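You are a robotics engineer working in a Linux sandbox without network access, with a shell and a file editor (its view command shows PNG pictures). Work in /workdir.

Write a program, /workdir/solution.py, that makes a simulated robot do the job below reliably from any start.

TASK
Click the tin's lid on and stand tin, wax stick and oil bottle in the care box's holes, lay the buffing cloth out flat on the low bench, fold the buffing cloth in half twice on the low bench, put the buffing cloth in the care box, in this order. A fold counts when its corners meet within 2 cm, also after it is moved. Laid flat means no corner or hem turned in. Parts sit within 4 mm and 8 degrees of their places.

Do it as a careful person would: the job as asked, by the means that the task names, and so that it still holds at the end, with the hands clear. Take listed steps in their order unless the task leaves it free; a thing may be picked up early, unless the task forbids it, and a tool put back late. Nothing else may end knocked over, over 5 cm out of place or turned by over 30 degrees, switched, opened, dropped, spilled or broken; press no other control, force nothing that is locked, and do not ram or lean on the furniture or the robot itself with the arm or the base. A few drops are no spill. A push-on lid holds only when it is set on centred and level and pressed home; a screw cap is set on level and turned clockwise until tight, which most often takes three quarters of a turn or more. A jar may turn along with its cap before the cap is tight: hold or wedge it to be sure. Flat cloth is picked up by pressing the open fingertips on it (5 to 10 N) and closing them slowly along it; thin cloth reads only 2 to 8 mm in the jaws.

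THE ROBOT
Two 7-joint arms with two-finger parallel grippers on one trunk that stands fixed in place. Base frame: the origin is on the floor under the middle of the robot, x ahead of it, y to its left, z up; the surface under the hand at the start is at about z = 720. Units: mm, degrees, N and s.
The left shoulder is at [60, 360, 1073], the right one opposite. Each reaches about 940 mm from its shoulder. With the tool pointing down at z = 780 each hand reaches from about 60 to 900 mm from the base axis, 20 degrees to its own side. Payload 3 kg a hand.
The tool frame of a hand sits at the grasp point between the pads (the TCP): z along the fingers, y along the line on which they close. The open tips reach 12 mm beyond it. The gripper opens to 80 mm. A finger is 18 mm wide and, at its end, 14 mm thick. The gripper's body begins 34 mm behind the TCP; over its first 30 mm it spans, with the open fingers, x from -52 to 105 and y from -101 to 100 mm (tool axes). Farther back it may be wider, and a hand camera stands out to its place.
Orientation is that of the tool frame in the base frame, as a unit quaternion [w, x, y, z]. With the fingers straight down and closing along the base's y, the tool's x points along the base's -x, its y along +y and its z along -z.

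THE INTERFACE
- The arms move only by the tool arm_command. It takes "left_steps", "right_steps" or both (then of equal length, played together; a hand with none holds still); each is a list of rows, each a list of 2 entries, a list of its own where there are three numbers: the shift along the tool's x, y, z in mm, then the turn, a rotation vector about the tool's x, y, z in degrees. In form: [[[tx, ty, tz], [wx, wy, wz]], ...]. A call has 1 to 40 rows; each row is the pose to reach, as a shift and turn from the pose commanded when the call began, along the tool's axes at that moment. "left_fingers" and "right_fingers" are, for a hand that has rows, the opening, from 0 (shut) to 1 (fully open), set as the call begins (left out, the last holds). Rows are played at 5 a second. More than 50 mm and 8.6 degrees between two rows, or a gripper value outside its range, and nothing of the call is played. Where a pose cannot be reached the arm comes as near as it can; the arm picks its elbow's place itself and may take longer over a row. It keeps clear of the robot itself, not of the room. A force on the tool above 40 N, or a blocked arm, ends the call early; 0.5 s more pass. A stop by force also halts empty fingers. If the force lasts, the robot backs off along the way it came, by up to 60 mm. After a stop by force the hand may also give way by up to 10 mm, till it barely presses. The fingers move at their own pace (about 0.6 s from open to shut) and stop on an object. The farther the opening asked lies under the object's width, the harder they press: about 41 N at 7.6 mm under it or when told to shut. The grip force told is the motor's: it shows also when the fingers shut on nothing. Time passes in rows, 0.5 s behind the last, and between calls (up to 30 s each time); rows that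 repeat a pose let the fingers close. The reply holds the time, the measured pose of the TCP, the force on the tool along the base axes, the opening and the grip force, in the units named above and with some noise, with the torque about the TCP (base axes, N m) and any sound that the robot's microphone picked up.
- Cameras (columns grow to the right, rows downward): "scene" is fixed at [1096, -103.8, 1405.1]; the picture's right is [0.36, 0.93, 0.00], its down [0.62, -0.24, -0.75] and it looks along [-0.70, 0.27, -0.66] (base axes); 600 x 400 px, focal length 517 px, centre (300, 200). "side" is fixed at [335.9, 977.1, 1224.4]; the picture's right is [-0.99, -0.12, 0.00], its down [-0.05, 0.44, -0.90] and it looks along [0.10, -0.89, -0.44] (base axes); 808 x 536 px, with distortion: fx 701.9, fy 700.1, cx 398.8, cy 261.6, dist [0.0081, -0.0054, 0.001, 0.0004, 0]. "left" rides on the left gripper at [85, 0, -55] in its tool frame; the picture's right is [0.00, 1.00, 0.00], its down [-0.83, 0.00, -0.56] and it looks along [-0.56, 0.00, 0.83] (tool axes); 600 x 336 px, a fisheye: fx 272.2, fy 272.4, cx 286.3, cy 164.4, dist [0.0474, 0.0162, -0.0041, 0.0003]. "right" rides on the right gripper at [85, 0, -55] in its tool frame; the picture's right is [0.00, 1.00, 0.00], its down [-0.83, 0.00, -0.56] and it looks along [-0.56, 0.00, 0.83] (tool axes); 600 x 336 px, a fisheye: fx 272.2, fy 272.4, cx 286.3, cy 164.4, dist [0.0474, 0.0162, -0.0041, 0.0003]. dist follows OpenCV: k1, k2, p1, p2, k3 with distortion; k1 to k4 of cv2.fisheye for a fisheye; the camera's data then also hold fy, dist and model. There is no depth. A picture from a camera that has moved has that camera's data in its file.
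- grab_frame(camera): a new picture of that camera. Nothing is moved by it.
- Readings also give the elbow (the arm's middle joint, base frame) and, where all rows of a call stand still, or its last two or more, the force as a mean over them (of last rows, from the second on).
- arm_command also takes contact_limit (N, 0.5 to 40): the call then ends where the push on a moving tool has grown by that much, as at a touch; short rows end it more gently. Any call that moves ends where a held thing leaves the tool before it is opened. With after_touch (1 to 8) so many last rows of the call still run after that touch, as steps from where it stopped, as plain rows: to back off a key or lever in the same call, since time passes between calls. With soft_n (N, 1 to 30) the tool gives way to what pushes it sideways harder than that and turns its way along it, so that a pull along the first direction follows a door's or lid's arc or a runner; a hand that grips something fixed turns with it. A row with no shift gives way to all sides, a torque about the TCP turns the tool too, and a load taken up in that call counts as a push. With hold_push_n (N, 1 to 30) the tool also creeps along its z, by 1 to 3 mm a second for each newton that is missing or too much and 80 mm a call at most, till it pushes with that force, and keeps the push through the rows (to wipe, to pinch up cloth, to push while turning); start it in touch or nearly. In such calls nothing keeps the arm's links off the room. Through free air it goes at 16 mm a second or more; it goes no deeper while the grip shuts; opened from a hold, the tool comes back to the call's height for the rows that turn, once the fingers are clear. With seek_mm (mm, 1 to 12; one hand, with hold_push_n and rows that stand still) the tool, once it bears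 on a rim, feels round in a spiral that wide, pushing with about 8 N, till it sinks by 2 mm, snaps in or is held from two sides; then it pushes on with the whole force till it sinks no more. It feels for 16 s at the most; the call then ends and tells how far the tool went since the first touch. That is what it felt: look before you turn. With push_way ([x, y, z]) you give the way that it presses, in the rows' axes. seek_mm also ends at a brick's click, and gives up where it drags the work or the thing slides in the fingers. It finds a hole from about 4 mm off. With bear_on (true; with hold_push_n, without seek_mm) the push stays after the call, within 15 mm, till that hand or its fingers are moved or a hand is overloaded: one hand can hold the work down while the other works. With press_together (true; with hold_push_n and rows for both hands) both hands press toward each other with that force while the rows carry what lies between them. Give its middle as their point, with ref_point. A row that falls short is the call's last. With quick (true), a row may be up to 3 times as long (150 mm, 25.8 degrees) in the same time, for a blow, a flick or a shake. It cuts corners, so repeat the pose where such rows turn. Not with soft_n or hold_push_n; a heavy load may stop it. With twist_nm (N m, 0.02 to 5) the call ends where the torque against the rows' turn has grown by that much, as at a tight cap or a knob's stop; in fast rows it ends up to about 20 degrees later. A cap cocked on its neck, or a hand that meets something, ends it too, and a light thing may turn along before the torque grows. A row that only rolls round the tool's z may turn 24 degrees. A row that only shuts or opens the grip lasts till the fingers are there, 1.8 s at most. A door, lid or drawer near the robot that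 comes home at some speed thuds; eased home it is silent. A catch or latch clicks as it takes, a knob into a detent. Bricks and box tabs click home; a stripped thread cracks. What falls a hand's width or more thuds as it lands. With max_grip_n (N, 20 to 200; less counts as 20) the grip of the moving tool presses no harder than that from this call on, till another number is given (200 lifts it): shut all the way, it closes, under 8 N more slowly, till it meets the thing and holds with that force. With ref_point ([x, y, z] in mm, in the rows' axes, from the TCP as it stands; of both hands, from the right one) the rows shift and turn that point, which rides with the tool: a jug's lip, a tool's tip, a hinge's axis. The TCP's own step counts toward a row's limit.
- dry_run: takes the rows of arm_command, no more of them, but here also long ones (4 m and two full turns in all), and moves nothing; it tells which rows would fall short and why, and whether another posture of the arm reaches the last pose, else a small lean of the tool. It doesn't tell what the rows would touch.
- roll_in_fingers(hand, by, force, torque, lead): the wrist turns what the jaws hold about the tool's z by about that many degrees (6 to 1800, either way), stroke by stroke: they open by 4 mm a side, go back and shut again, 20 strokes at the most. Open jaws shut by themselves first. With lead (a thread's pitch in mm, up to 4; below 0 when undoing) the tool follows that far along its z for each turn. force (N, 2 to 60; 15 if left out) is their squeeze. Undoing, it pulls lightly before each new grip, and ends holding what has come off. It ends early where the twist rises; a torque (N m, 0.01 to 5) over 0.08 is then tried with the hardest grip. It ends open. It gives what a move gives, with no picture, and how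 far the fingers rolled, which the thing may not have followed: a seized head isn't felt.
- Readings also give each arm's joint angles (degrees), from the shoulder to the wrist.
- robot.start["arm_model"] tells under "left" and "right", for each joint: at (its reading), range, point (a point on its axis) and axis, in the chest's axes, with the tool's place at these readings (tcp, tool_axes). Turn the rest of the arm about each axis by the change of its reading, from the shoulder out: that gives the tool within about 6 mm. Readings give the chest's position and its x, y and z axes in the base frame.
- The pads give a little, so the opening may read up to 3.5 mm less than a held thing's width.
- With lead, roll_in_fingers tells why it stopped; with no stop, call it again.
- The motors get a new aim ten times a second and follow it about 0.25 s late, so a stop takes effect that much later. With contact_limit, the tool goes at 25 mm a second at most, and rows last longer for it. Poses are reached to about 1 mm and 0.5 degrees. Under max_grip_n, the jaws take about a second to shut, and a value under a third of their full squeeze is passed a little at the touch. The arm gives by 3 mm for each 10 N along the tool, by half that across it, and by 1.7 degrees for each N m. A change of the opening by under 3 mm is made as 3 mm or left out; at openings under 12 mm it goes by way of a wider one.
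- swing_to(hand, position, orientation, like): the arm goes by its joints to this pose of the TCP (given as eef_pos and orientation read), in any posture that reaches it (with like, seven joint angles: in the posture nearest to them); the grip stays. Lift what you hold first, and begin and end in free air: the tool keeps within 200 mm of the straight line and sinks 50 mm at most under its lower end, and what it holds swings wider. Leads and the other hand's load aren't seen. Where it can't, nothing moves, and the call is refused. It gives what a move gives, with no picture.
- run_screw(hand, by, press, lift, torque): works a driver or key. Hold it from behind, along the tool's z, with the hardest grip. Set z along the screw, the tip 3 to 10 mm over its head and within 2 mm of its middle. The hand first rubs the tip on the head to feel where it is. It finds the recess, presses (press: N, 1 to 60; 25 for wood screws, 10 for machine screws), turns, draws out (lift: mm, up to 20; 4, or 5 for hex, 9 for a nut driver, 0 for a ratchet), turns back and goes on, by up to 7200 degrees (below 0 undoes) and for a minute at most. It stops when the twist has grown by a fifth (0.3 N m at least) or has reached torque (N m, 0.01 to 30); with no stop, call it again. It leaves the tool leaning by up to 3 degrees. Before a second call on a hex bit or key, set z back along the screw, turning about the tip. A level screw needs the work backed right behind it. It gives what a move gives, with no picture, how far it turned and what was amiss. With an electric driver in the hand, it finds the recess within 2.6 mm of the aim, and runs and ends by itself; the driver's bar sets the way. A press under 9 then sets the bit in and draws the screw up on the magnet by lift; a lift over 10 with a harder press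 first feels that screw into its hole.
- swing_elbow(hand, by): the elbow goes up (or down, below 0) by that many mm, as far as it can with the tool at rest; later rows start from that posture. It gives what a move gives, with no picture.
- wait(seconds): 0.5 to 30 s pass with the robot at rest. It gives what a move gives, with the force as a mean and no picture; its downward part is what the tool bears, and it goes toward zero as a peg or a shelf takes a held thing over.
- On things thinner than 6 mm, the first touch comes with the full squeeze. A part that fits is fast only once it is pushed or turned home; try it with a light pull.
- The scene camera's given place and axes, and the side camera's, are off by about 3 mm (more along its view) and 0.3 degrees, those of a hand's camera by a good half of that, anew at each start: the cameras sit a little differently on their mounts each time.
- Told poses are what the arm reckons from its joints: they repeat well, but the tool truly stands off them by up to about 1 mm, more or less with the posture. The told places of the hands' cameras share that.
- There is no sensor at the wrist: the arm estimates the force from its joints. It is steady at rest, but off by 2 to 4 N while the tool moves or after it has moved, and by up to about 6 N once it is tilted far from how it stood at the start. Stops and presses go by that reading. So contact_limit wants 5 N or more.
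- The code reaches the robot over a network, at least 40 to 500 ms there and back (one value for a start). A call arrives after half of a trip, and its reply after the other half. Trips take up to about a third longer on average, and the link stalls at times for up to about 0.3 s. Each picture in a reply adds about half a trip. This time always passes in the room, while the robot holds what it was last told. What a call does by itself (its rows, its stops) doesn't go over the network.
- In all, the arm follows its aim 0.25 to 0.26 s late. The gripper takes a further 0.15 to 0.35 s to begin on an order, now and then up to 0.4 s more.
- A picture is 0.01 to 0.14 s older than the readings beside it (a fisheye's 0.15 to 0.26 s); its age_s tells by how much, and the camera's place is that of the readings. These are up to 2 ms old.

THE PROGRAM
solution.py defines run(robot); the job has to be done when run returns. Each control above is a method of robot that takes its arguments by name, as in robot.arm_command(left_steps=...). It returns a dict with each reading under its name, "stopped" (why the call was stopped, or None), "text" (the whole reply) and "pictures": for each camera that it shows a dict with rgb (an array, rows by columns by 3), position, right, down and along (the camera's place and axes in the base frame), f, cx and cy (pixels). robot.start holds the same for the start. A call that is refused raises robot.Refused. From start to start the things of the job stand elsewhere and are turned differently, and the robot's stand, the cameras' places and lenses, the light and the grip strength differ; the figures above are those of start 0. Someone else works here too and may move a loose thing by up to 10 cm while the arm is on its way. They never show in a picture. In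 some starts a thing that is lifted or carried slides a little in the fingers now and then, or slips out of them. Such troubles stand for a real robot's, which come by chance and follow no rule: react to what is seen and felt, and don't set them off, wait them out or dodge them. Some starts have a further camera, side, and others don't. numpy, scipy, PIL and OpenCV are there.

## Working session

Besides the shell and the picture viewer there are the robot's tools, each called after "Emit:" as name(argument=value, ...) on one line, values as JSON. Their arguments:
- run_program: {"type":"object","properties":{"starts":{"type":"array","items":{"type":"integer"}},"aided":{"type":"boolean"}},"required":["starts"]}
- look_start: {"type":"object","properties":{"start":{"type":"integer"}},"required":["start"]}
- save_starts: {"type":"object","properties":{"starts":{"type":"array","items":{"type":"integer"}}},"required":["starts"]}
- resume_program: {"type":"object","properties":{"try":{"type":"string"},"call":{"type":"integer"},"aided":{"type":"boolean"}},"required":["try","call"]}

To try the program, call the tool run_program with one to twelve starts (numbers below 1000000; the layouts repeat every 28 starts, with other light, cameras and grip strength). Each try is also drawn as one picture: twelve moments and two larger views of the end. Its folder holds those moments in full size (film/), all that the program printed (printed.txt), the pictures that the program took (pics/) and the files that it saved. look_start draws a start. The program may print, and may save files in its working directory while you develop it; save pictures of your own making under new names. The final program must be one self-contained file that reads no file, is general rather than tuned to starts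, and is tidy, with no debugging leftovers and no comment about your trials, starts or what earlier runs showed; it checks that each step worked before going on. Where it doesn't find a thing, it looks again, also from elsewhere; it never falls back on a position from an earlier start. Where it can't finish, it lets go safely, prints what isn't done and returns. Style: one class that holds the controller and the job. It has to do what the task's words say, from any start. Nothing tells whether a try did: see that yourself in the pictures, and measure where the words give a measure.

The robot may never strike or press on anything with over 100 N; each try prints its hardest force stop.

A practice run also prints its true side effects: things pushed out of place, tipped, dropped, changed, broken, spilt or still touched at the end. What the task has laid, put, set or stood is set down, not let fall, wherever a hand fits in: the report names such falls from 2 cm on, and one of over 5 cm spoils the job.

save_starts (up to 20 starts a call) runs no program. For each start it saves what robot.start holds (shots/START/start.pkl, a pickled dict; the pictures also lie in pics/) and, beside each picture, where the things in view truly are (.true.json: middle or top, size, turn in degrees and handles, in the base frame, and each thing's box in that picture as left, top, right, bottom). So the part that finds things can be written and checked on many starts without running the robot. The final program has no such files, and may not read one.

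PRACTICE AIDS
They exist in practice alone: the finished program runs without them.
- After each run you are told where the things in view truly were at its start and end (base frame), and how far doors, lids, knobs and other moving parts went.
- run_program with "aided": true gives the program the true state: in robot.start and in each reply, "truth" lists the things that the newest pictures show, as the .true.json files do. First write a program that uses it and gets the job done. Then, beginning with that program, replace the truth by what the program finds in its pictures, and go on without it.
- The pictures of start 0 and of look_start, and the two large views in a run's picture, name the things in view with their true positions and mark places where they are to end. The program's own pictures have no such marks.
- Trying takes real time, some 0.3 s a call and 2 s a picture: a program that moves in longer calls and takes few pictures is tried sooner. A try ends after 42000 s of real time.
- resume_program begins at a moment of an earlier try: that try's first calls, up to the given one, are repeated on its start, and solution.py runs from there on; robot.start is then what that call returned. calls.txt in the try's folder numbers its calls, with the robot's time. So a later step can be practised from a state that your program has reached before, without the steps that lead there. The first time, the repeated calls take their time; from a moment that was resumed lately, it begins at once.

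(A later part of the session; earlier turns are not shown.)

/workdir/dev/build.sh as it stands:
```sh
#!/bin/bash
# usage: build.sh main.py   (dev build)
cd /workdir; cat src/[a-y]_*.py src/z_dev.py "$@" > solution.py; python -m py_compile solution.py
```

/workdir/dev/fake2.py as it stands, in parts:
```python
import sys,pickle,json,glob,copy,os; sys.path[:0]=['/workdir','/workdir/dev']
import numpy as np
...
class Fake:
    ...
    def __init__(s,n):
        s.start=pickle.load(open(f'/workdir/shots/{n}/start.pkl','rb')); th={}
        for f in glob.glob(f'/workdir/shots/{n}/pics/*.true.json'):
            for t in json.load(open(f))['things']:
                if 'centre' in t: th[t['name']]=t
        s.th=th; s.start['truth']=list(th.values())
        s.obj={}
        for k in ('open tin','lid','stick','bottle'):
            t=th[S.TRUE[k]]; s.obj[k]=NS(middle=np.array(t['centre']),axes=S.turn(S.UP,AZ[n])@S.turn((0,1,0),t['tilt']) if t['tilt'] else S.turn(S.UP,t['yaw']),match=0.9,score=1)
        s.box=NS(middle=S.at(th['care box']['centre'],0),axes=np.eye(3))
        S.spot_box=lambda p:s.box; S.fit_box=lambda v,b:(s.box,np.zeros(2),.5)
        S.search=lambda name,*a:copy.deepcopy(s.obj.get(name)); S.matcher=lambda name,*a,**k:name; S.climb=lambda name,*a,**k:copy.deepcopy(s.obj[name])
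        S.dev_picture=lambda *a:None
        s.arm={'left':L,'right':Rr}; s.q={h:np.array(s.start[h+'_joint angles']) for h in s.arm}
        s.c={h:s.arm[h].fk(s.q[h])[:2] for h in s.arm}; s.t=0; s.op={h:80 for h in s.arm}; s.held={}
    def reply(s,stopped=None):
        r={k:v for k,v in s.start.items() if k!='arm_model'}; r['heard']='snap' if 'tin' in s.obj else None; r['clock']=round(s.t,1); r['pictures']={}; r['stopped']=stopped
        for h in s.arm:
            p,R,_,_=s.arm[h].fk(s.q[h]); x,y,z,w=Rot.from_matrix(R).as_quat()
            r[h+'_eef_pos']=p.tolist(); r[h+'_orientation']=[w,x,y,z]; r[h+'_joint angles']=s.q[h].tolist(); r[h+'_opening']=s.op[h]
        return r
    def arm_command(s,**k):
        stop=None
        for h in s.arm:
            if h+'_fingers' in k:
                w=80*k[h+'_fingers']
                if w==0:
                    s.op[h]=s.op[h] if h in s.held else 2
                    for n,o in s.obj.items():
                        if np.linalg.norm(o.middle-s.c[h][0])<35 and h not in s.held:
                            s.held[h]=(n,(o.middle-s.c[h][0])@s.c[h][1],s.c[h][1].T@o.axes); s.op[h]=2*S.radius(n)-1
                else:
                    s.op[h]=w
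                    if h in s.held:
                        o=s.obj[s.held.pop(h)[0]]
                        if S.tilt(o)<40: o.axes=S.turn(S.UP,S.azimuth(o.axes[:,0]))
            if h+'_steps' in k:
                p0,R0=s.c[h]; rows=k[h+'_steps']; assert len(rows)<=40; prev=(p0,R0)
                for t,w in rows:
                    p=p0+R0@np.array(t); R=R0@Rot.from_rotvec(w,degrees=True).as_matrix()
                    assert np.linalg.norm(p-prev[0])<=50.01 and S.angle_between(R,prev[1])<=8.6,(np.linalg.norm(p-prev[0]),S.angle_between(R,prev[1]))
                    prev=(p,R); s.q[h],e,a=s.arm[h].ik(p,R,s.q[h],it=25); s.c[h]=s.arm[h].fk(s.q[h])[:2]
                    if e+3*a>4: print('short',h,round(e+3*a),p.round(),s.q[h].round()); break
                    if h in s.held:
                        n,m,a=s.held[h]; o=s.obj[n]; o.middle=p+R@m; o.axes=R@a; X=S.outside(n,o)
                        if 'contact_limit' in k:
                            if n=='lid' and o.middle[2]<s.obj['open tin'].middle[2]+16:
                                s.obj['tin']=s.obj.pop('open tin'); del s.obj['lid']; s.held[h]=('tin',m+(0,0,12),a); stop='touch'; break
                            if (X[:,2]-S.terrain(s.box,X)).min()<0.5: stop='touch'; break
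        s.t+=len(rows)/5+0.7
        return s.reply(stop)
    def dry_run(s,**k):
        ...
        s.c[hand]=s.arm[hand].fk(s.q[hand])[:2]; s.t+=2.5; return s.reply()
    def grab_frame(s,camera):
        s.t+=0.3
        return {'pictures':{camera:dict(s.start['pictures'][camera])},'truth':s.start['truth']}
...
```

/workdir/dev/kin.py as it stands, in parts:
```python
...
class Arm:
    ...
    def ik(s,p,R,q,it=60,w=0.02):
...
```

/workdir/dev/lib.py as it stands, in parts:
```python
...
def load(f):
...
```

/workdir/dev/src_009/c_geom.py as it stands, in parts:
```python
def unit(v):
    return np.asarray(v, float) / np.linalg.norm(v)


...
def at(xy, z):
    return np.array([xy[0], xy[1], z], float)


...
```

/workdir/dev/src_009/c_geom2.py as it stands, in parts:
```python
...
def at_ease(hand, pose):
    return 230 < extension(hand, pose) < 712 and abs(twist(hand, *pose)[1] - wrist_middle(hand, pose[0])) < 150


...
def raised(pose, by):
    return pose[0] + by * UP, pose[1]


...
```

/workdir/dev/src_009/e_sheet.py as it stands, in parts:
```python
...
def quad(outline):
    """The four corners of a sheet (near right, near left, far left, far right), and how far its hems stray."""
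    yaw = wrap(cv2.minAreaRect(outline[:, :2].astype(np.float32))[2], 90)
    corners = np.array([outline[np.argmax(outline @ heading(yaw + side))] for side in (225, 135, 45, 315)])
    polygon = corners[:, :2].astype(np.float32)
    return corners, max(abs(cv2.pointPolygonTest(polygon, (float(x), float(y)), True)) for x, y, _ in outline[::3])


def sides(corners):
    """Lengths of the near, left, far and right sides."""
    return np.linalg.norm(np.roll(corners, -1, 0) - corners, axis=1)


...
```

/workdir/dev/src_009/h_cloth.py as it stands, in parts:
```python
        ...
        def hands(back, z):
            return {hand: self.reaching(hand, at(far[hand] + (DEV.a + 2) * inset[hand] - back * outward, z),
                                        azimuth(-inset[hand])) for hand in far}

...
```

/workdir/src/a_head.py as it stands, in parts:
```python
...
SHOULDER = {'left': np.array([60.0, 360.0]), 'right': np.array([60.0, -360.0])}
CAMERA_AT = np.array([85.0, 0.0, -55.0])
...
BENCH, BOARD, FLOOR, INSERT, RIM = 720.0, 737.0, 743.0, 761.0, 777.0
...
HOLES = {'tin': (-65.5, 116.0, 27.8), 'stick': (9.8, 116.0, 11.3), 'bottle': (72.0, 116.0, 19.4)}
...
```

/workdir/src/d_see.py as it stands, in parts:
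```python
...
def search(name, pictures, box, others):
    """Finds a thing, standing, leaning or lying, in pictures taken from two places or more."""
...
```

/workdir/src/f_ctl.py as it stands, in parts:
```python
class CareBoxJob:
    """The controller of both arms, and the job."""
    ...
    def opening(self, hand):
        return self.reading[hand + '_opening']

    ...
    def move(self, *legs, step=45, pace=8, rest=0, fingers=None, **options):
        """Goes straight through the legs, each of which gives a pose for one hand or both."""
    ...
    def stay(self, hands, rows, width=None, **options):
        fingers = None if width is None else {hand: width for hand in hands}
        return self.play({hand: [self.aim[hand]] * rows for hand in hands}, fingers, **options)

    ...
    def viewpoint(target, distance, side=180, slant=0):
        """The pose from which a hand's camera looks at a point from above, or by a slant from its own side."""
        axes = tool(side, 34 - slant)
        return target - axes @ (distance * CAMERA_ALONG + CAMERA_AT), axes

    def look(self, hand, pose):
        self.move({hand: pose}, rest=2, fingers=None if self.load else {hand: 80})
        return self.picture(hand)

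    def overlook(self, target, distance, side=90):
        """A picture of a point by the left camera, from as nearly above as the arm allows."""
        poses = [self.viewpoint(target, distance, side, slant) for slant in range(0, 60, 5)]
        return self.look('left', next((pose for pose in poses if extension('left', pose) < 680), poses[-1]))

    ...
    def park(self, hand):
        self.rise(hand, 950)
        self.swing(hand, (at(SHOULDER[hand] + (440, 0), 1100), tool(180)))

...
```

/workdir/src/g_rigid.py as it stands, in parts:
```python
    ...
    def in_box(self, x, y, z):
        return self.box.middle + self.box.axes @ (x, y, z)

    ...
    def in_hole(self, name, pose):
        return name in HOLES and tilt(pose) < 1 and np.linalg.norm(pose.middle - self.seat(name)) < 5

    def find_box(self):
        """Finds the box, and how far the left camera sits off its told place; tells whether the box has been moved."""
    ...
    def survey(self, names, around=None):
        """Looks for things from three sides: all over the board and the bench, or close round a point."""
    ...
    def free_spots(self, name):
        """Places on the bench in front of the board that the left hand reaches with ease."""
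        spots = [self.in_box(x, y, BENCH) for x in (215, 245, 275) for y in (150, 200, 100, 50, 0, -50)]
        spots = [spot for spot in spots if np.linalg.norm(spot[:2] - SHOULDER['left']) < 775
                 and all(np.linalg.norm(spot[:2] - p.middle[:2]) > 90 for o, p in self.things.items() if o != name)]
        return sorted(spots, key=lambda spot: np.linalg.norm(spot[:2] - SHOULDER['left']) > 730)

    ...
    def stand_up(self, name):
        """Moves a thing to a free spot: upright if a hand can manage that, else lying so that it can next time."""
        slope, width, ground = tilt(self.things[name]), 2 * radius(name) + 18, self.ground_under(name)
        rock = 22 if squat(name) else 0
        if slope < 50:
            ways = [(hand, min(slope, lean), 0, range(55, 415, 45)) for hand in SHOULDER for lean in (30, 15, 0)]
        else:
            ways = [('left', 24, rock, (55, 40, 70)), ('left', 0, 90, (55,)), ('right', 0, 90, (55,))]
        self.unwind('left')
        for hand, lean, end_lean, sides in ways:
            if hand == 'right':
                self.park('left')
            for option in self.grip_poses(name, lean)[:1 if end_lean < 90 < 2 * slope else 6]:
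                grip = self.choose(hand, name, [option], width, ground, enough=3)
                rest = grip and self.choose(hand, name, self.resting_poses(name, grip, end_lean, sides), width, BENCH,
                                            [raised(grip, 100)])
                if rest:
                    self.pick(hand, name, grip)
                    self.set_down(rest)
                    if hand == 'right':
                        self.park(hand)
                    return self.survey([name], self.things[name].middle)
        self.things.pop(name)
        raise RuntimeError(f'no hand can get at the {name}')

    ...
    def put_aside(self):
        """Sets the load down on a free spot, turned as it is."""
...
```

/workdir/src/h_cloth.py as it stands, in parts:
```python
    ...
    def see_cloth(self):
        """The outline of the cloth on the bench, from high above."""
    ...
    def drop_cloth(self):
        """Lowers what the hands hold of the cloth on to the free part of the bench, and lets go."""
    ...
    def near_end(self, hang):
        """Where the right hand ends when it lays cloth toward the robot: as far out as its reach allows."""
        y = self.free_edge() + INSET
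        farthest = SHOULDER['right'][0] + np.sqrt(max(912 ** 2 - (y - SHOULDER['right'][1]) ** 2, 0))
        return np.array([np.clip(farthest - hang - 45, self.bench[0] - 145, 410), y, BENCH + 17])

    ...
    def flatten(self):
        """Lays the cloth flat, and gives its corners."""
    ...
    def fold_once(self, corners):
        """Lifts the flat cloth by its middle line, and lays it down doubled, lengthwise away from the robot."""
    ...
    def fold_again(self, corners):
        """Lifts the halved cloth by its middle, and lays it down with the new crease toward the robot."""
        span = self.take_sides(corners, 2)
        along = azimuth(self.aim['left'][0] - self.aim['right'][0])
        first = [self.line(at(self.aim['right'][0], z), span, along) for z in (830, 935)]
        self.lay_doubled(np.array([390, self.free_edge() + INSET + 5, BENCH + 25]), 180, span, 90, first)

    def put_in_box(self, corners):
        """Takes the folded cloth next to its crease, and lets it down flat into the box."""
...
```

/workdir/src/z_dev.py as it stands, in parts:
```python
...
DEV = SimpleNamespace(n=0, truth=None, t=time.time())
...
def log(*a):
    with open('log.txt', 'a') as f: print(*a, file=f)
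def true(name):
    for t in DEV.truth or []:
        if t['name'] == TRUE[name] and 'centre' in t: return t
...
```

```bash
cd /workdir; python - <<'EOF'
def sub(f,a,b,n=1):
    s=open(f).read(); assert s.count(a)>=1,(f,a); open(f,'w').write(s.replace(a,b,n))
sub('src/g_rigid.py',"('right', 0, 90, (55,))]","('right', 0, 90, (55, 145, 190))]")
sub('src/g_rigid.py',"""        spots = [self.in_box(x, y, BENCH) for x in (215, 245, 275) for y in (150, 200, 100, 50, 0, -50)]
        spots = [spot for spot in spots if np.linalg.norm(spot[:2] - SHOULDER['left']) < 775
""","""        spots = [self.in_box(x, y, BENCH) for x in (215, 245, 275) for y in (150, 200, 100, 50, 0, -50, 260, 320)]
        spots = [spot for spot in spots if np.linalg.norm(spot[:2] - SHOULDER['left']) < 775
""")
EOF
git diff --stat 2>/dev/null | tail -1
python - <<'EOF'
import os; os.chdir('/workdir')
s=open('src/g_rigid.py').read()
s=s.replace("for y in (150, 200, 100, 50, 0, -50, 260, 320)]","for y in (150, 200, 100, 50, 0, -50)]")
open('src/g_rigid.py','w').write(s)
EOF
cat > src/i_job.py <<'EOF'

    # ---------------------------------------------------------------- the job

    def take_stock(self):
        """Looks where the box stands, and if that is news, where the things are."""
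        if self.find_box():
            names = ['tin'] if self.lid_on else ['lid', 'open tin']
            self.survey([name for name in names + ['stick', 'bottle'] if not (self.load and self.load.name == name)
                         and not (name in self.things and self.in_hole(name, self.things[name]))])

    def recover(self):
        """After a step with the small things has failed: sets down what is still held, and frees the hands."""
        self.stay(SHOULDER, 3)
        if self.load and self.opening(self.load.hand) < 8:
            self.load = None
        for hand in SHOULDER:
            holds = self.load and self.load.hand == hand
            self.move({hand: raised(self.aim[hand], max(900 - self.aim[hand][0][2], 0))},
                      fingers=None if holds else {hand: 80})
        if self.load and self.load.hand == 'right':
            self.put_aside()
        if self.aim['right'][0][1] > -300:
            self.park('right')
        self.take_stock()
        if self.load:
            self.put_aside()

    def persist(self, step, *arguments, tries=4):
        for _ in range(tries - 1):
            try:
                return step(*arguments)
            except RuntimeError as error:
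                log('ERROR', error)  #D
                self.recover()
        return step(*arguments)
EOF
cat > dev/c2.py <<'EOF'

def closeups(job, middle, name):
    log('  ==', name)
    for side, slant in ((90, 0), (180, 15)):
        pose = job.viewpoint(at(middle, BENCH), 260, side, slant)
        if at_ease('left', pose): job.look('left', pose)

def orient(corners, stray, name):
    log('  ', name, sides(corners).round(), 'stray %.0f' % stray)
    return corners

def run(robot):
    import os, re
    m = re.search(r'start(\d+)', os.getcwd()); v = int(m.group(1)) if m else int(os.environ.get('V', 0))
    DEV.w = (40, 50)[v % 2]; DEV.press = (9, 15)[v // 2 % 2]; DEV.wipe = v // 4 % 2; DEV.rounds = 6
    log('variant', {k: x for k, x in vars(DEV).items() if k not in ('truth', 't', 'n')})
    job = CareBoxJob(robot)
    try:
        job.park('right')
        job.take_stock()
        if not os.environ.get('NORIGID'):
            job.persist(job.close_tin)
            for name in HOLES: job.persist(job.stow, name)
            job.find_box()
    except Exception as e:
        log('FATAL', traceback.format_exc()[-500:])
        job.load = None; job.recover()
    DEV.cloth = 1
    for attempt in range(2):
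      try:
        corners = job.flatten()
        log('  == flat'); job.overlook(corners.mean(0) + (30, 0, 0), 330, 180)
        job.fold_once(corners)
        corners = orient(*quad(job.see_cloth()), 'folded')
        closeups(job, corners.mean(0), 'halved')
        job.fold_again(corners)
        corners = orient(*quad(job.see_cloth()), 'folded twice')
        closeups(job, corners.mean(0), 'quartered')
        job.put_in_box(corners)
        log('  == boxed'); job.overlook(job.in_box(20, -40, FLOOR), 250, 180)
        job.overlook(job.in_box(20, 0, FLOOR), 440, 180)
        return
      except Exception as e:
        log('FATAL', traceback.format_exc()[-400:])
        if job.reading['clock'] > 520: return
        job.drop_cloth()
EOF
cat > dev/fake3.py <<'EOF'
import sys,os; sys.path[:0]=['/workdir','/workdir/dev']
import numpy as np, cv2, inspect
import fake2; from fake2 import S, NS
def poly(P):
    P=np.array([S.at(p,722) for p in P]); return np.vstack([np.linspace(a,b,int(np.linalg.norm(b-a)/2),endpoint=False) for a,b in zip(P,np.roll(P,-1,0))])
def install(f):
    bx,by=f.box.middle[:2]; f.cl=poly([(bx-70,by+400),(bx-90,by+520),(bx+50,by+560),(bx+90,by+380)])
    S.cloth_outline=lambda p,m,*a,**k:f.cl
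    J=S.CareBoxJob
    if not hasattr(J,'o'): J.o={k:getattr(J,k) for k in ('let_go','picture')}
    def let_go(job,hands,*a_,**k):
        who=inspect.stack()[1].function; who=inspect.stack()[2].function if who=='lay_doubled' else who
        l,r=job.aim['left'][0][:2],job.aim['right'][0][:2]; X=np.array([1.,0]); Y=np.array([0,1.])
        if who=='take_next_corner': u=S.unit(l-r); f.cl=poly([r,l,r+240*u+240*np.array([u[1],-u[0]])])
        if who=='lay_outward': x=job.near_end(400)[0]+20; f.cl=poly([(x,r[1]-10),(x,r[1]+335),(r[0],r[1]+335),(r[0],r[1]-10)])
        if who=='lay_inward': a=r-(28,14); f.cl=poly([a,a+350*Y,a+350*X+350*Y,a+350*X])
        if who=='fold_once': a=r-(14,10); f.cl=poly([a,a+175*Y,a+175*Y+350*X,a+350*X])
        if who=='fold_again': a=r-(10,14); f.cl=poly([a,a+175*Y,a+175*X+175*Y,a+175*X])
        if os.environ.get('VERB'): print('  ',who,(r-(bx,by)).round(),(l-(bx,by)).round())
        return J.o['let_go'](job,hands,*a_,**k)
    J.let_go=let_go
    def picture(job,hand):
        p,a=job.pose(hand); return {'position':p+a@S.CAMERA_AT}
    J.picture=picture
    S.lowest_sight=lambda p:S.unit(f.c['left'][0]+(30,-20,-410)-p['position'])
if __name__=='__main__':
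    os.chdir(os.environ.get('T','/workdir/dev/tmp'))
    for n in map(int,sys.argv[1:]):
        open('log.txt','w').close(); f=fake2.Fake(n); install(f); S.run(f); os.rename('log.txt',f'log{n}.txt')
        print(n,f.box.middle,'t %.0f'%f.t,{k:(o.middle-f.box.middle).round().astype(int).tolist() for k,o in f.obj.items()},'dry fails',open(f'log{n}.txt').read().count('FAIL'))
        os.system(f'grep -B1 -A0 ERROR log{n}.txt | cut -c1-200|head -8; grep -A12 FATAL log{n}.txt|head -14')
EOF
python - <<'EOF'
import os; os.chdir('/workdir')
s=open('dev/fake2.py').read()
s=s.replace("(s.box,np.zeros(2),.5)","(s.box,np.zeros(2),.8)")
s=s.replace("        stop=None\n","        stop=None; short={}\n").replace("s.q[h].round()); break","s.q[h].round()); short={h+' hand out of reach':1}; break").replace("        return s.reply(stop)","        return dict(s.reply(stop),**short)")
s=s.replace("    def grab_frame(","""    def swing_elbow(s,hand,by):
        q=s.q[hand].copy()
        for k in range(12):
            q2=q.copy(); q2[2]-=np.clip(q[2],-6,6); q2[0]+=np.clip(q[2],-6,6)*0.5; q2,e,a=s.arm[hand].ik(*s.c[hand],q2,it=25)
            if e+3*a<1: q=q2
        s.q[hand]=q; s.t+=2; return s.reply()
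    def grab_frame(""")
open('dev/fake2.py','w').write(s)
EOF
dev/build.sh dev/c2.py; VERB=1 NORIGID=1 timeout 550 python dev/fake3.py 2 5 9 10
```

```text
   take_next_corner [-145.  306.] [-65. 681.]
   lay_outward [ 35. 306.] [ 35. 636.]
   take_hems [-97. 310.] [-97. 627.]
   lay_inward [-145.  306.] [-145.  630.]
   fold_once [-165.  310.] [159. 310.]
   fold_again [-110.  311.] [-110.  450.]
   put_in_box [ -57. -110.] [-57.  28.]
2 [500.  20.   0.] t 268 {'open tin': [-113, 285, 765], 'lid': [-12, 218, 743], 'stick': [45, 218, 768], 'bottle': [100, 218, 783]} dry fails 0
   take_next_corner [-40. 306.] [ 40. 681.]
   lay_outward [288. 306.] [288. 636.]
   fold_once [-115.  310.] [209. 310.]
   fold_again [-60. 311.] [-60. 450.]
   put_in_box [ -57. -110.] [-57.  28.]
5 [ 450. -180.    0.] t 226 {'open tin': [-90, 218, 754], 'lid': [-12, 218, 743], 'stick': [45, 218, 768], 'bottle': [100, 218, 783]} dry fails 0
   take_next_corner [-145.  306.] [-65. 681.]
   lay_outward [ 86. 306.] [ 86. 636.]
   lay_inward [-136.  306.] [-136.  630.]
   fold_once [-115.  310.] [209. 310.]
   fold_again [-60. 311.] [-60. 450.]
   put_in_box [ -57. -110.] [-57.  28.]
9 [450.  20.   0.] t 260 {'open tin': [-109, 238, 754], 'lid': [-12, 218, 743], 'stick': [45, 218, 768], 'bottle': [100, 218, 783]} dry fails 0
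   take_next_corner [-40. 306.] [ 40. 681.]
   lay_outward [288. 306.] [288. 636.]
   fold_once [-115.  310.] [209. 310.]
   fold_again [-60. 311.] [-60. 450.]
   put_in_box [ -57. -110.] [-57.  28.]
10 [ 450. -180.    0.] t 227 {'open tin': [-101, 220, 754], 'lid': [-12, 218, 743], 'stick': [45, 218, 768], 'bottle': [100, 218, 783]} dry fails 0/workdir/solution.py:48: RuntimeWarning: invalid value encountered in divide
  return np.asarray(v, float) / np.linalg.norm(v)
```

```bash
cd /workdir; python - <<'EOF'
import json,glob
for n in range(28):
    for f in glob.glob(f'shots/{n}/pics/*.true.json'):
        t=[t for t in json.load(open(f))['things'] if t['name']=='care box' and 'centre' in t]
        if t: print(n,tuple(int(v) for v in t[0]['centre'][:2]),end='; '); break
EOF
cat > dev/k4.py <<'EOF'

import inspect
def poly(P):
    P=np.array([at(p,722) for p in P]); return np.vstack([np.linspace(a,b,int(np.linalg.norm(b-a)/2),endpoint=False) for a,b in zip(P,np.roll(P,-1,0))])
class Air(CareBoxJob):
    def play(self, paths, fingers=None, **options):
        options = {}
        try:
            return super().play({h: [(at(p, max(p[2], 880)), a) for p, a in path] for h, path in paths.items()}, None, **options)
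        except RuntimeError as e:
            log('ERROR', e, [f.function for f in inspect.stack()[1:5]])
    def holds_cloth(self, hand): return True
    def picture(self, hand):
        p, a = self.pose(hand); return {'position': p + a @ CAMERA_AT}
    def let_go(self, hands, *a_, **k):
        who=inspect.stack()[1].function; who=inspect.stack()[2].function if who=='lay_doubled' else who
        l,r=self.aim['left'][0][:2],self.aim['right'][0][:2]; X=np.array([1.,0]); Y=np.array([0,1.]); f=DEV
        if who=='take_next_corner': u=unit(l-r); f.cl=poly([r,l,r+240*u+240*np.array([u[1],-u[0]])])
        if who=='lay_outward': x=self.near_end(400)[0]+20; f.cl=poly([(x,r[1]-10),(x,r[1]+335),(x+200,r[1]+335),(x+200,r[1]-10)])
        if who=='lay_inward': a=r-(28,14); f.cl=poly([a,a+350*Y,a+350*X+350*Y,a+350*X])
        if who=='fold_once': a=r-(14,10); f.cl=poly([a,a+168*Y,a+168*Y+350*X,a+350*X])
        if who=='fold_again': a=r-(10,14); f.cl=poly([a,a+168*Y,a+175*X+168*Y,a+175*X])
        log('==', who)
        return super().let_go(hands,*a_,**k)
def run(robot):
    global cloth_outline, lowest_sight
    DEV.w, DEV.press, DEV.wipe, DEV.rounds = 50, 9, 1, 6
    job = Air(robot)
    t = [t for t in robot.start['truth'] if t['name'] == 'care box' and 'centre' in t][0]
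    job.box = SimpleNamespace(middle=at(t['centre'], 0), axes=np.eye(3)); job.bench = at(t['centre'], BENCH); bx, by = t['centre'][:2]
    DEV.cl=poly([(bx-70,by+400),(bx-90,by+520),(bx+50,by+560),(bx+90,by+380)])
    cloth_outline = lambda *a, **k: DEV.cl
    lowest_sight = lambda p: unit(job.aim['left'][0] + (30, -20, -410) - p['position'])
    try:
        job.park('right')
        job.fold_once(job.flatten())
        job.fold_again(quad(job.see_cloth())[0])
        job.put_in_box(quad(job.see_cloth())[0])
        job.overlook(job.in_box(20, 0, FLOOR), 440, 180)
    except Exception: log('FATAL', traceback.format_exc()[-900:])
EOF
dev/build.sh dev/k4.py
```

```text
0 (500, -80); 1 (500, -80); 2 (500, 20); 3 (500, -30); 4 (450, -80); 5 (450, -180); 6 (500, -130); 7 (500, -130); 8 (450, -30); 9 (450, 20); 10 (450, -180); 11 (450, -130); 12 (450, -180); 13 (450, -130); 14 (450, -80); 15 (450, -180); 16 (450, -180); 17 (500, -180); 18 (450, -180); 19 (450, -130); 20 (500, -30); 21 (500, -130); 22 (450, -180); 23 (450, -80); 24 (450, -80); 25 (450, -80); 26 (500, -130); 27 (450, -180); 
```

Emit:
run_program(starts=[2,9,5,17,0], aided=true)

```text
start 2: the program ran to its end; ended at 245 s after 100 calls; force stops 0; side effects: none; picture: runs/010_start2/film.png
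truly, at the start (base frame, mm): polish tin middle [387.0, 305.0, 747.0], turned 119.0 degrees; wax stick middle [545.0, 238.0, 768.0], turned -82.0 degrees; oil bottle middle [600.0, 238.0, 783.0], turned -90.0 degrees; polish lid middle [488.0, 238.0, 743.0], turned -90.0 degrees; buffing cloth middle [499.0, 516.0, 742.0], its own corners [[466.0, 628.0, 721.0], [497.0, 487.0, 721.0], [589.0, 458.0, 774.0], [418.0, 545.0, 721.0]], 18% lying open; low bench top [633.0, 440.0, 720.0], turned -90.0 degrees; care box top [500.0, -19.0, 743.0], turned -90.0 degrees; care box middle [500.0, 20.0, 757.0], turned -90.0 degrees; care kit board middle [500.0, 70.0, 735.0], turned -90.0 degrees
truly, at the end (base frame, mm): polish tin middle [387.0, 305.0, 747.0], turned 119.0 degrees; wax stick middle [545.0, 238.0, 768.0], turned -82.0 degrees; oil bottle middle [600.0, 238.0, 783.0], turned -90.0 degrees; polish lid middle [488.0, 238.0, 743.0], turned -90.0 degrees; buffing cloth middle [499.0, 516.0, 742.0], its own corners [[466.0, 628.0, 721.0], [497.0, 487.0, 721.0], [589.0, 458.0, 774.0], [418.0, 545.0, 721.0]], 18% lying open; low bench top [633.0, 440.0, 720.0], turned -90.0 degrees; care box top [500.0, -19.0, 743.0], turned -90.0 degrees; care box middle [500.0, 20.0, 757.0], turned -90.0 degrees; care kit board middle [500.0, 70.0, 735.0], turned -90.0 degrees
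truly, parts that move: first castor wheel turns from 0 (shut) to 360 (open) degrees: -0 at the start, -0 to -0 on the way, -0 at the end
solution.py:48: RuntimeWarning: invalid value encountered in divide
  return np.asarray(v, float) / np.linalg.norm(v)

start 9: the program ran to its end; ended at 238 s after 99 calls; force stops 0; side effects: none; picture: runs/010_start9/film.png
truly, at the start (base frame, mm): polish tin middle [341.0, 258.0, 754.0], turned -16.0 degrees; wax stick middle [495.0, 238.0, 768.0], turned -82.0 degrees; oil bottle middle [550.0, 238.0, 783.0], turned -90.0 degrees; polish lid middle [438.0, 238.0, 743.0], turned -90.0 degrees; buffing cloth middle [447.0, 422.0, 740.0], its own corners [[417.0, 558.0, 721.0], [459.0, 417.0, 721.0], [501.0, 314.0, 721.0], [376.0, 438.0, 721.0]], 26% lying open; low bench top [582.0, 440.0, 720.0], turned -90.0 degrees; care box top [450.0, -19.0, 743.0], turned -90.0 degrees; care box middle [450.0, 20.0, 757.0], turned -90.0 degrees; care kit board middle [450.0, 70.0, 735.0], turned -90.0 degrees
truly, at the end (base frame, mm): polish tin middle [341.0, 258.0, 754.0], turned -16.0 degrees; wax stick middle [495.0, 238.0, 768.0], turned -82.0 degrees; oil bottle middle [550.0, 238.0, 783.0], turned -90.0 degrees; polish lid middle [438.0, 238.0, 743.0], turned -90.0 degrees; buffing cloth middle [447.0, 422.0, 740.0], its own corners [[417.0, 558.0, 721.0], [459.0, 417.0, 721.0], [501.0, 314.0, 721.0], [376.0, 438.0, 721.0]], 26% lying open; low bench top [582.0, 440.0, 720.0], turned -90.0 degrees; care box top [450.0, -19.0, 743.0], turned -90.0 degrees; care box middle [450.0, 20.0, 757.0], turned -90.0 degrees; care kit board middle [450.0, 70.0, 735.0], turned -90.0 degrees
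truly, parts that move: first castor wheel turns from 0 (shut) to 360 (open) degrees: -0 at the start, -0 to -0 on the way, -0 at the end; first castor fork turns from 0 (shut) to 360 (open) degrees: 0 at the start, 0 to 0 on the way, 0 at the end
solution.py:48: RuntimeWarning: invalid value encountered in divide
  return np.asarray(v, float) / np.linalg.norm(v)

start 5: the program ran to its end; ended at 212 s after 103 calls; force stops 0; side effects: none; picture: runs/010_start5/film.png
truly, at the start (base frame, mm): polish tin middle [360.0, 38.0, 754.0], turned -90.0 degrees; wax stick middle [495.0, 38.0, 768.0], turned -82.0 degrees; oil bottle middle [550.0, 38.0, 783.0], turned -90.0 degrees; polish lid middle [438.0, 38.0, 743.0], turned -90.0 degrees; buffing cloth middle [526.0, 285.0, 745.0], its own corners [[498.0, 404.0, 721.0], [531.0, 267.0, 721.0], [600.0, 194.0, 723.0], [431.0, 278.0, 721.0]], 19% lying open; low bench top [583.0, 240.0, 720.0], turned -90.0 degrees; care box top [450.0, -219.0, 743.0], turned -90.0 degrees; care box middle [450.0, -180.0, 757.0], turned -90.0 degrees; care kit board middle [450.0, -130.0, 735.0], turned -90.0 degrees
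truly, at the end (base frame, mm): polish tin middle [360.0, 38.0, 754.0], turned -90.0 degrees; wax stick middle [495.0, 38.0, 768.0], turned -82.0 degrees; oil bottle middle [550.0, 38.0, 783.0], turned -90.0 degrees; polish lid middle [438.0, 38.0, 743.0], turned -90.0 degrees; buffing cloth middle [526.0, 285.0, 745.0], its own corners [[498.0, 404.0, 721.0], [531.0, 267.0, 721.0], [600.0, 194.0, 723.0], [431.0, 278.0, 721.0]], 19% lying open; low bench top [583.0, 240.0, 720.0], turned -90.0 degrees; care box top [450.0, -219.0, 743.0], turned -90.0 degrees; care box middle [450.0, -180.0, 757.0], turned -90.0 degrees; care kit board middle [450.0, -130.0, 735.0], turned -90.0 degrees
truly, parts that move: first castor fork turns from 0 (shut) to 360 (open) degrees: 0 at the start, 0 to 0 on the way, 0 at the end; first castor wheel turns from 0 (shut) to 360 (open) degrees: -0 at the start, -0 to -0 on the way, -0 at the end
solution.py:48: RuntimeWarning: invalid value encountered in divide
  return np.asarray(v, float) / np.linalg.norm(v)

start 17: the program ran to its end; ended at 220 s after 103 calls; force stops 0; side effects: none; picture: runs/010_start17/film.png
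truly, at the start (base frame, mm): polish tin middle [407.0, 68.0, 754.0], turned -90.0 degrees; wax stick middle [545.0, 38.0, 768.0], turned -82.0 degrees; oil bottle middle [600.0, 38.0, 783.0], turned -90.0 degrees; polish lid middle [488.0, 38.0, 743.0], turned -90.0 degrees; buffing cloth middle [485.0, 270.0, 738.0], its own corners [[451.0, 365.0, 721.0], [489.0, 250.0, 721.0], [615.0, 134.0, 721.0], [400.0, 308.0, 721.0]], 27% lying open; low bench top [633.0, 240.0, 720.0], turned -90.0 degrees; care box top [500.0, -219.0, 743.0], turned -90.0 degrees; care box middle [500.0, -180.0, 757.0], turned -90.0 degrees; care kit board middle [500.0, -130.0, 735.0], turned -90.0 degrees
truly, at the end (base frame, mm): polish tin middle [407.0, 68.0, 754.0], turned -90.0 degrees; wax stick middle [545.0, 38.0, 768.0], turned -82.0 degrees; oil bottle middle [600.0, 38.0, 783.0], turned -90.0 degrees; polish lid middle [488.0, 38.0, 743.0], turned -90.0 degrees; buffing cloth middle [485.0, 270.0, 738.0], its own corners [[451.0, 365.0, 721.0], [489.0, 250.0, 721.0], [615.0, 134.0, 721.0], [400.0, 308.0, 721.0]], 27% lying open; low bench top [633.0, 240.0, 720.0], turned -90.0 degrees; care box top [500.0, -219.0, 743.0], turned -90.0 degrees; care box middle [500.0, -180.0, 757.0], turned -90.0 degrees; care kit board middle [500.0, -130.0, 735.0], turned -90.0 degrees
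truly, parts that move: first castor wheel turns from 0 (shut) to 360 (open) degrees: -0 at the start, -0 to -0 on the way, -0 at the end; first castor fork turns from 0 (shut) to 360 (open) degrees: 0 at the start, 0 to 0 on the way, 0 at the end
solution.py:48: RuntimeWarning: invalid value encountered in divide
  return np.asarray(v, float) / np.linalg.norm(v)

start 0: the program ran to its end; ended at 236 s after 97 calls; force stops 1, the hardest at 50 N; side effects: none; picture: runs/010_start0/film.png
truly, at the start (base frame, mm): polish tin middle [378.0, 172.0, 754.0], turned -50.0 degrees; wax stick middle [545.0, 138.0, 768.0], turned -82.0 degrees; oil bottle middle [600.0, 138.0, 783.0], turned -90.0 degrees; polish lid middle [488.0, 138.0, 743.0], turned -90.0 degrees; buffing cloth middle [473.0, 325.0, 741.0], its own corners [[433.0, 428.0, 721.0], [475.0, 312.0, 721.0], [546.0, 234.0, 721.0], [396.0, 324.0, 721.0]], 22% lying open; low bench top [633.0, 340.0, 720.0], turned -90.0 degrees; care box top [500.0, -119.0, 743.0], turned -90.0 degrees; care box middle [500.0, -80.0, 757.0], turned -90.0 degrees; care kit board middle [500.0, -30.0, 735.0], turned -90.0 degrees
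truly, at the end (base frame, mm): polish tin middle [378.0, 172.0, 754.0], turned -50.0 degrees; wax stick middle [545.0, 138.0, 768.0], turned -82.0 degrees; oil bottle middle [600.0, 138.0, 783.0], turned -90.0 degrees; polish lid middle [488.0, 138.0, 743.0], turned -90.0 degrees; buffing cloth middle [473.0, 325.0, 741.0], its own corners [[433.0, 428.0, 721.0], [475.0, 312.0, 721.0], [546.0, 234.0, 721.0], [396.0, 324.0, 721.0]], 22% lying open; low bench top [633.0, 340.0, 720.0], turned -90.0 degrees; care box top [500.0, -119.0, 743.0], turned -90.0 degrees; care box middle [500.0, -80.0, 757.0], turned -90.0 degrees; care kit board middle [500.0, -30.0, 735.0], turned -90.0 degrees
truly, parts that move: first castor wheel turns from 0 (shut) to 360 (open) degrees: -0 at the start, -0 to -0 on the way, -0 at the end; first castor fork turns from 0 (shut) to 360 (open) degrees: 0 at the start, 0 to 0 on the way, 0 at the end
solution.py:48: RuntimeWarning: invalid value encountered in divide
  return np.asarray(v, float) / np.linalg.norm(v)
```

```bash
cd /workdir; for s in 2 9 5 17 0; do echo "--- $s"; grep -E -B2 "ERROR|FATAL" runs/010_start$s/log.txt | cut -c1-330; grep -c elbow runs/010_start$s/log.txt; done; grep -B1 " elbow " runs/010_start0/log.txt | cut -c1-150 | head -30
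```

```text
--- 2
14
--- 9
  #98 r t=232.9 rt=534 n=5  at [ 430.  -86. 1020.] err [-0.5  1.2  0. ] 0.6 F [ 0.  0. -1.] op 79.9 J [29, -12, 8, 140, 1, 52, -44]  
  #99 l t=237.5 rt=544 n=18  at [426.  38. 989.] err [ -82.7   18.4 -101. ] 68.7 F [-0. -1. -1.] op 79.9 J [120, -4, -81, 131, 3, 57, -26]  {'left hand out of reach, approached as far as the arm can': 'row 5 (row 5: the arm would meet the other arm; short by 6.0 mm and 3.0 degrees)'}
ERROR an arm fell short ['move', 'look', 'overlook', 'run']
13
--- 5
  #102 r t=209.5 rt=491 n=5  at [ 431. -287. 1020.] err [1.1 0.1 0.1] 0.2 F [-1. -0.  1.] op 80.1 J [-111, 45, 125, 151, -40, 66, -37]  
  #103 l t=212.2 rt=497 n=17  at [ 425. -171. 1038.] err [-22.9   8.9 -53. ] 34.5 F [-9.  8. -4.] op 80.1 J [26, 27, 33, 90, -3, 76, 24]  {'left hand out of reach, approached as far as the arm can': 'row 11 (row 11: the arm would meet the other arm; short by 13.0 mm and 8.0 degrees)'}
ERROR an arm fell short ['move', 'look', 'overlook', 'run']
17
--- 17
  #102 r t=217.6 rt=500 n=5  at [ 430. -286. 1021.] err [0.  0.5 0.8] 0.2 F [ 0. -2.  2.] op 80.0 J [-128, 34, 140, 152, -26, 58, -48]  
  #103 l t=220.3 rt=507 n=16  at [ 451. -168. 1032.] err [-16.3  11.8 -55.8] 36.1 F [-22.  17. -12.] op 80.0 J [25, 28, 33, 89, -8, 73, 23]  {'left hand out of reach, approached as far as the arm can': 'row 10 (row 10: the arm would meet the other arm; short by 9.0 mm and 6.0 degrees)'}
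ERROR an arm fell short ['move', 'look', 'overlook', 'run']
17
--- 0
  #96 r t=232.9 rt=562 n=5  at [ 430. -188. 1020.] err [-0.3 -0.8  0.5] 0.2 F [ 0.  1. -0.] op 80.0 J [-30, -34, 53, 147, 31, 59, -80]  
  #97 l t=236.1 rt=571 n=17  at [ 480.  -64. 1018.] err [-48.4  16.4 -73.6] 50.0 F [ 0.  1. -1.] op 80.0 J [-14, 36, 69, 102, -25, 74, 14] stopped in row 10 (left hand): the force on the tool passed its limit at 50 N (the readings are from after the stop) (hand on the other arm); the commanded pose is now the measured one 
ERROR stopped in row 10 (left hand): the force on the tool passed its limit at 50 N (the readings are from after the stop) (hand on the other arm); the commanded pose is now the measured one ['move', 'look', 'overlook', 'run']
11
  #17 l t=43.2 rt=97 n=17  at [ 834.  602. 1077.] err [-0.7  0.6  0. ] 0.1 F [1. 0. 1.] op 80.0 J [-14, 46, -6, 54, 5, 67, -121]  
  #18 r t=45.4 rt=103 n=1 elbow at [ 754.  227. 1078.] err [0.5 0.7 0.8] 0.1 F [-0.  2. -2.] op 80.0 J [45, 55, -9, 53, 12, 25, -43]  {'right hand out
--
  #50 l t=127.1 rt=315 n=12  at [557. 548. 880.] err [-0.4  0.4 -0.2] 0.3 F [0. 0. 0.] op 80.0 J [-54, 17, 32, 131, -16, 36, -99]  
  #51 l t=128.3 rt=318 n=1 elbow at [557. 548. 880.] err [-0.3  0.4 -0.2] 0.3 F [0. 0. 0.] op 80.0 J [-54, 17, 32, 131, -16, 36, -99]  {'left hand out
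--
  #61 r t=152.8 rt=378 n=11  at [ 431. -101. 1019.] err [ 1.1 -0.6 -1.3] 0.4 F [0. 0. 0.] op 80.0 J [70, -15, -34, 141, -10, 52, -38]  
  #62 r t=154.0 rt=381 n=1 elbow at [ 431. -100. 1019.] err [ 0.9 -0.3 -1.2] 0.3 F [0. 0. 0.] op 80.0 J [70, -15, -34, 140, -10, 52, -37]  {'right han
--
  #65 l t=165.0 rt=406 n=11  at [496. 338. 879.] err [-0.5  0.2 -0.7] 0.3 F [-0.  1. -0.] op 80.0 J [-73, 8, 73, 149, -16, 29, -76]  
  #66 l t=166.1 rt=409 n=1 elbow at [496. 338. 879.] err [-0.3  0.3 -0.9] 0.2 F [-0.  1. -0.] op 80.0 J [-73, 8, 73, 149, -16, 29, -76]  {'left hand o
--
  #71 l t=176.1 rt=430 n=9  at [585. 364. 910.] err [0.3 0.7 0. ] 0.2 F [ 0.  1. -1.] op 80.0 J [-64, 23, 63, 130, -30, 43, -69]  
  #72 l t=177.7 rt=432 n=1 elbow at [585. 363. 910.] err [ 0.4  0.  -0.1] 0.2 F [-0.  1. -1.] op 80.0 J [-44, 14, 43, 132, -15, 39, -80]  {'left hand 
  #73 r t=179.1 rt=436 n=1 elbow at [585. 231. 910.] err [-0.2 -0.3  0.3] 0.3 F [0. 0. 0.] op 80.0 J [62, 47, -17, 80, 19, 38, -52]  {'right hand out 
--
  #78 r t=192.2 rt=464 n=11  at [ 430. -100. 1021.] err [-0.5  0.4  0.8] 0.3 F [ 0. -0. -1.] op 80.0 J [66, -15, -30, 141, -9, 52, -38]  
  #79 l t=193.9 rt=467 n=1 elbow at [362. 363. 951.] err [0.  0.1 0.8] 0.4 F [ 0.  1. -0.] op 80.0 J [-155, 38, 149, 170, -25, 47, -72]  {'left hand o
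  #80 r t=195.0 rt=470 n=1 elbow at [ 430.  -99. 1021.] err [-0.5  0.6  0.8] 0.0 F [-0.  1.  0.] op 80.0 J [66, -15, -30, 141, -9, 52, -38]  {'right h
--
  #83 l t=202.2 rt=491 n=11  at [386. 363. 880.] err [ 1.   0.1 -0.5] 0.6 F [0. 2. 1.] op 80.0 J [-134, 22, 124, 168, -38, 30, -65]  
  #84 l t=204.1 rt=494 n=1 elbow at [386. 363. 880.] err [ 0.7  0.2 -0.5] 0.4 F [0. 1. 2.] op 80.0 J [-163, 15, 159, 170, -13, 25, -82]  {'left hand o
--
  #89 l t=218.3 rt=523 n=27  at [594. -54. 898.] err [ 0.9  0.5 -1.3] 0.2 F [-0.  2. -1.] op 80.0 J [-3, 46, 50, 95, -40, 58, -29]  
  #90 l t=219.5 rt=526 n=1 elbow at [594. -55. 898.] err [ 1.2  0.4 -1.1] 0.4 F [0. 1. 0.] op 80.0 J [-2, 45, 48, 95, -39, 58, -30]  {'left hand out o
  #91 r t=221.2 rt=530 n=1 elbow at [ 593. -187.  898.] err [ 0.  -0.4 -0.5] 0.3 F [ 0. -0.  0.] op 80.0 J [30, 13, -11, 137, 9, 12, -78]  {'right han
```

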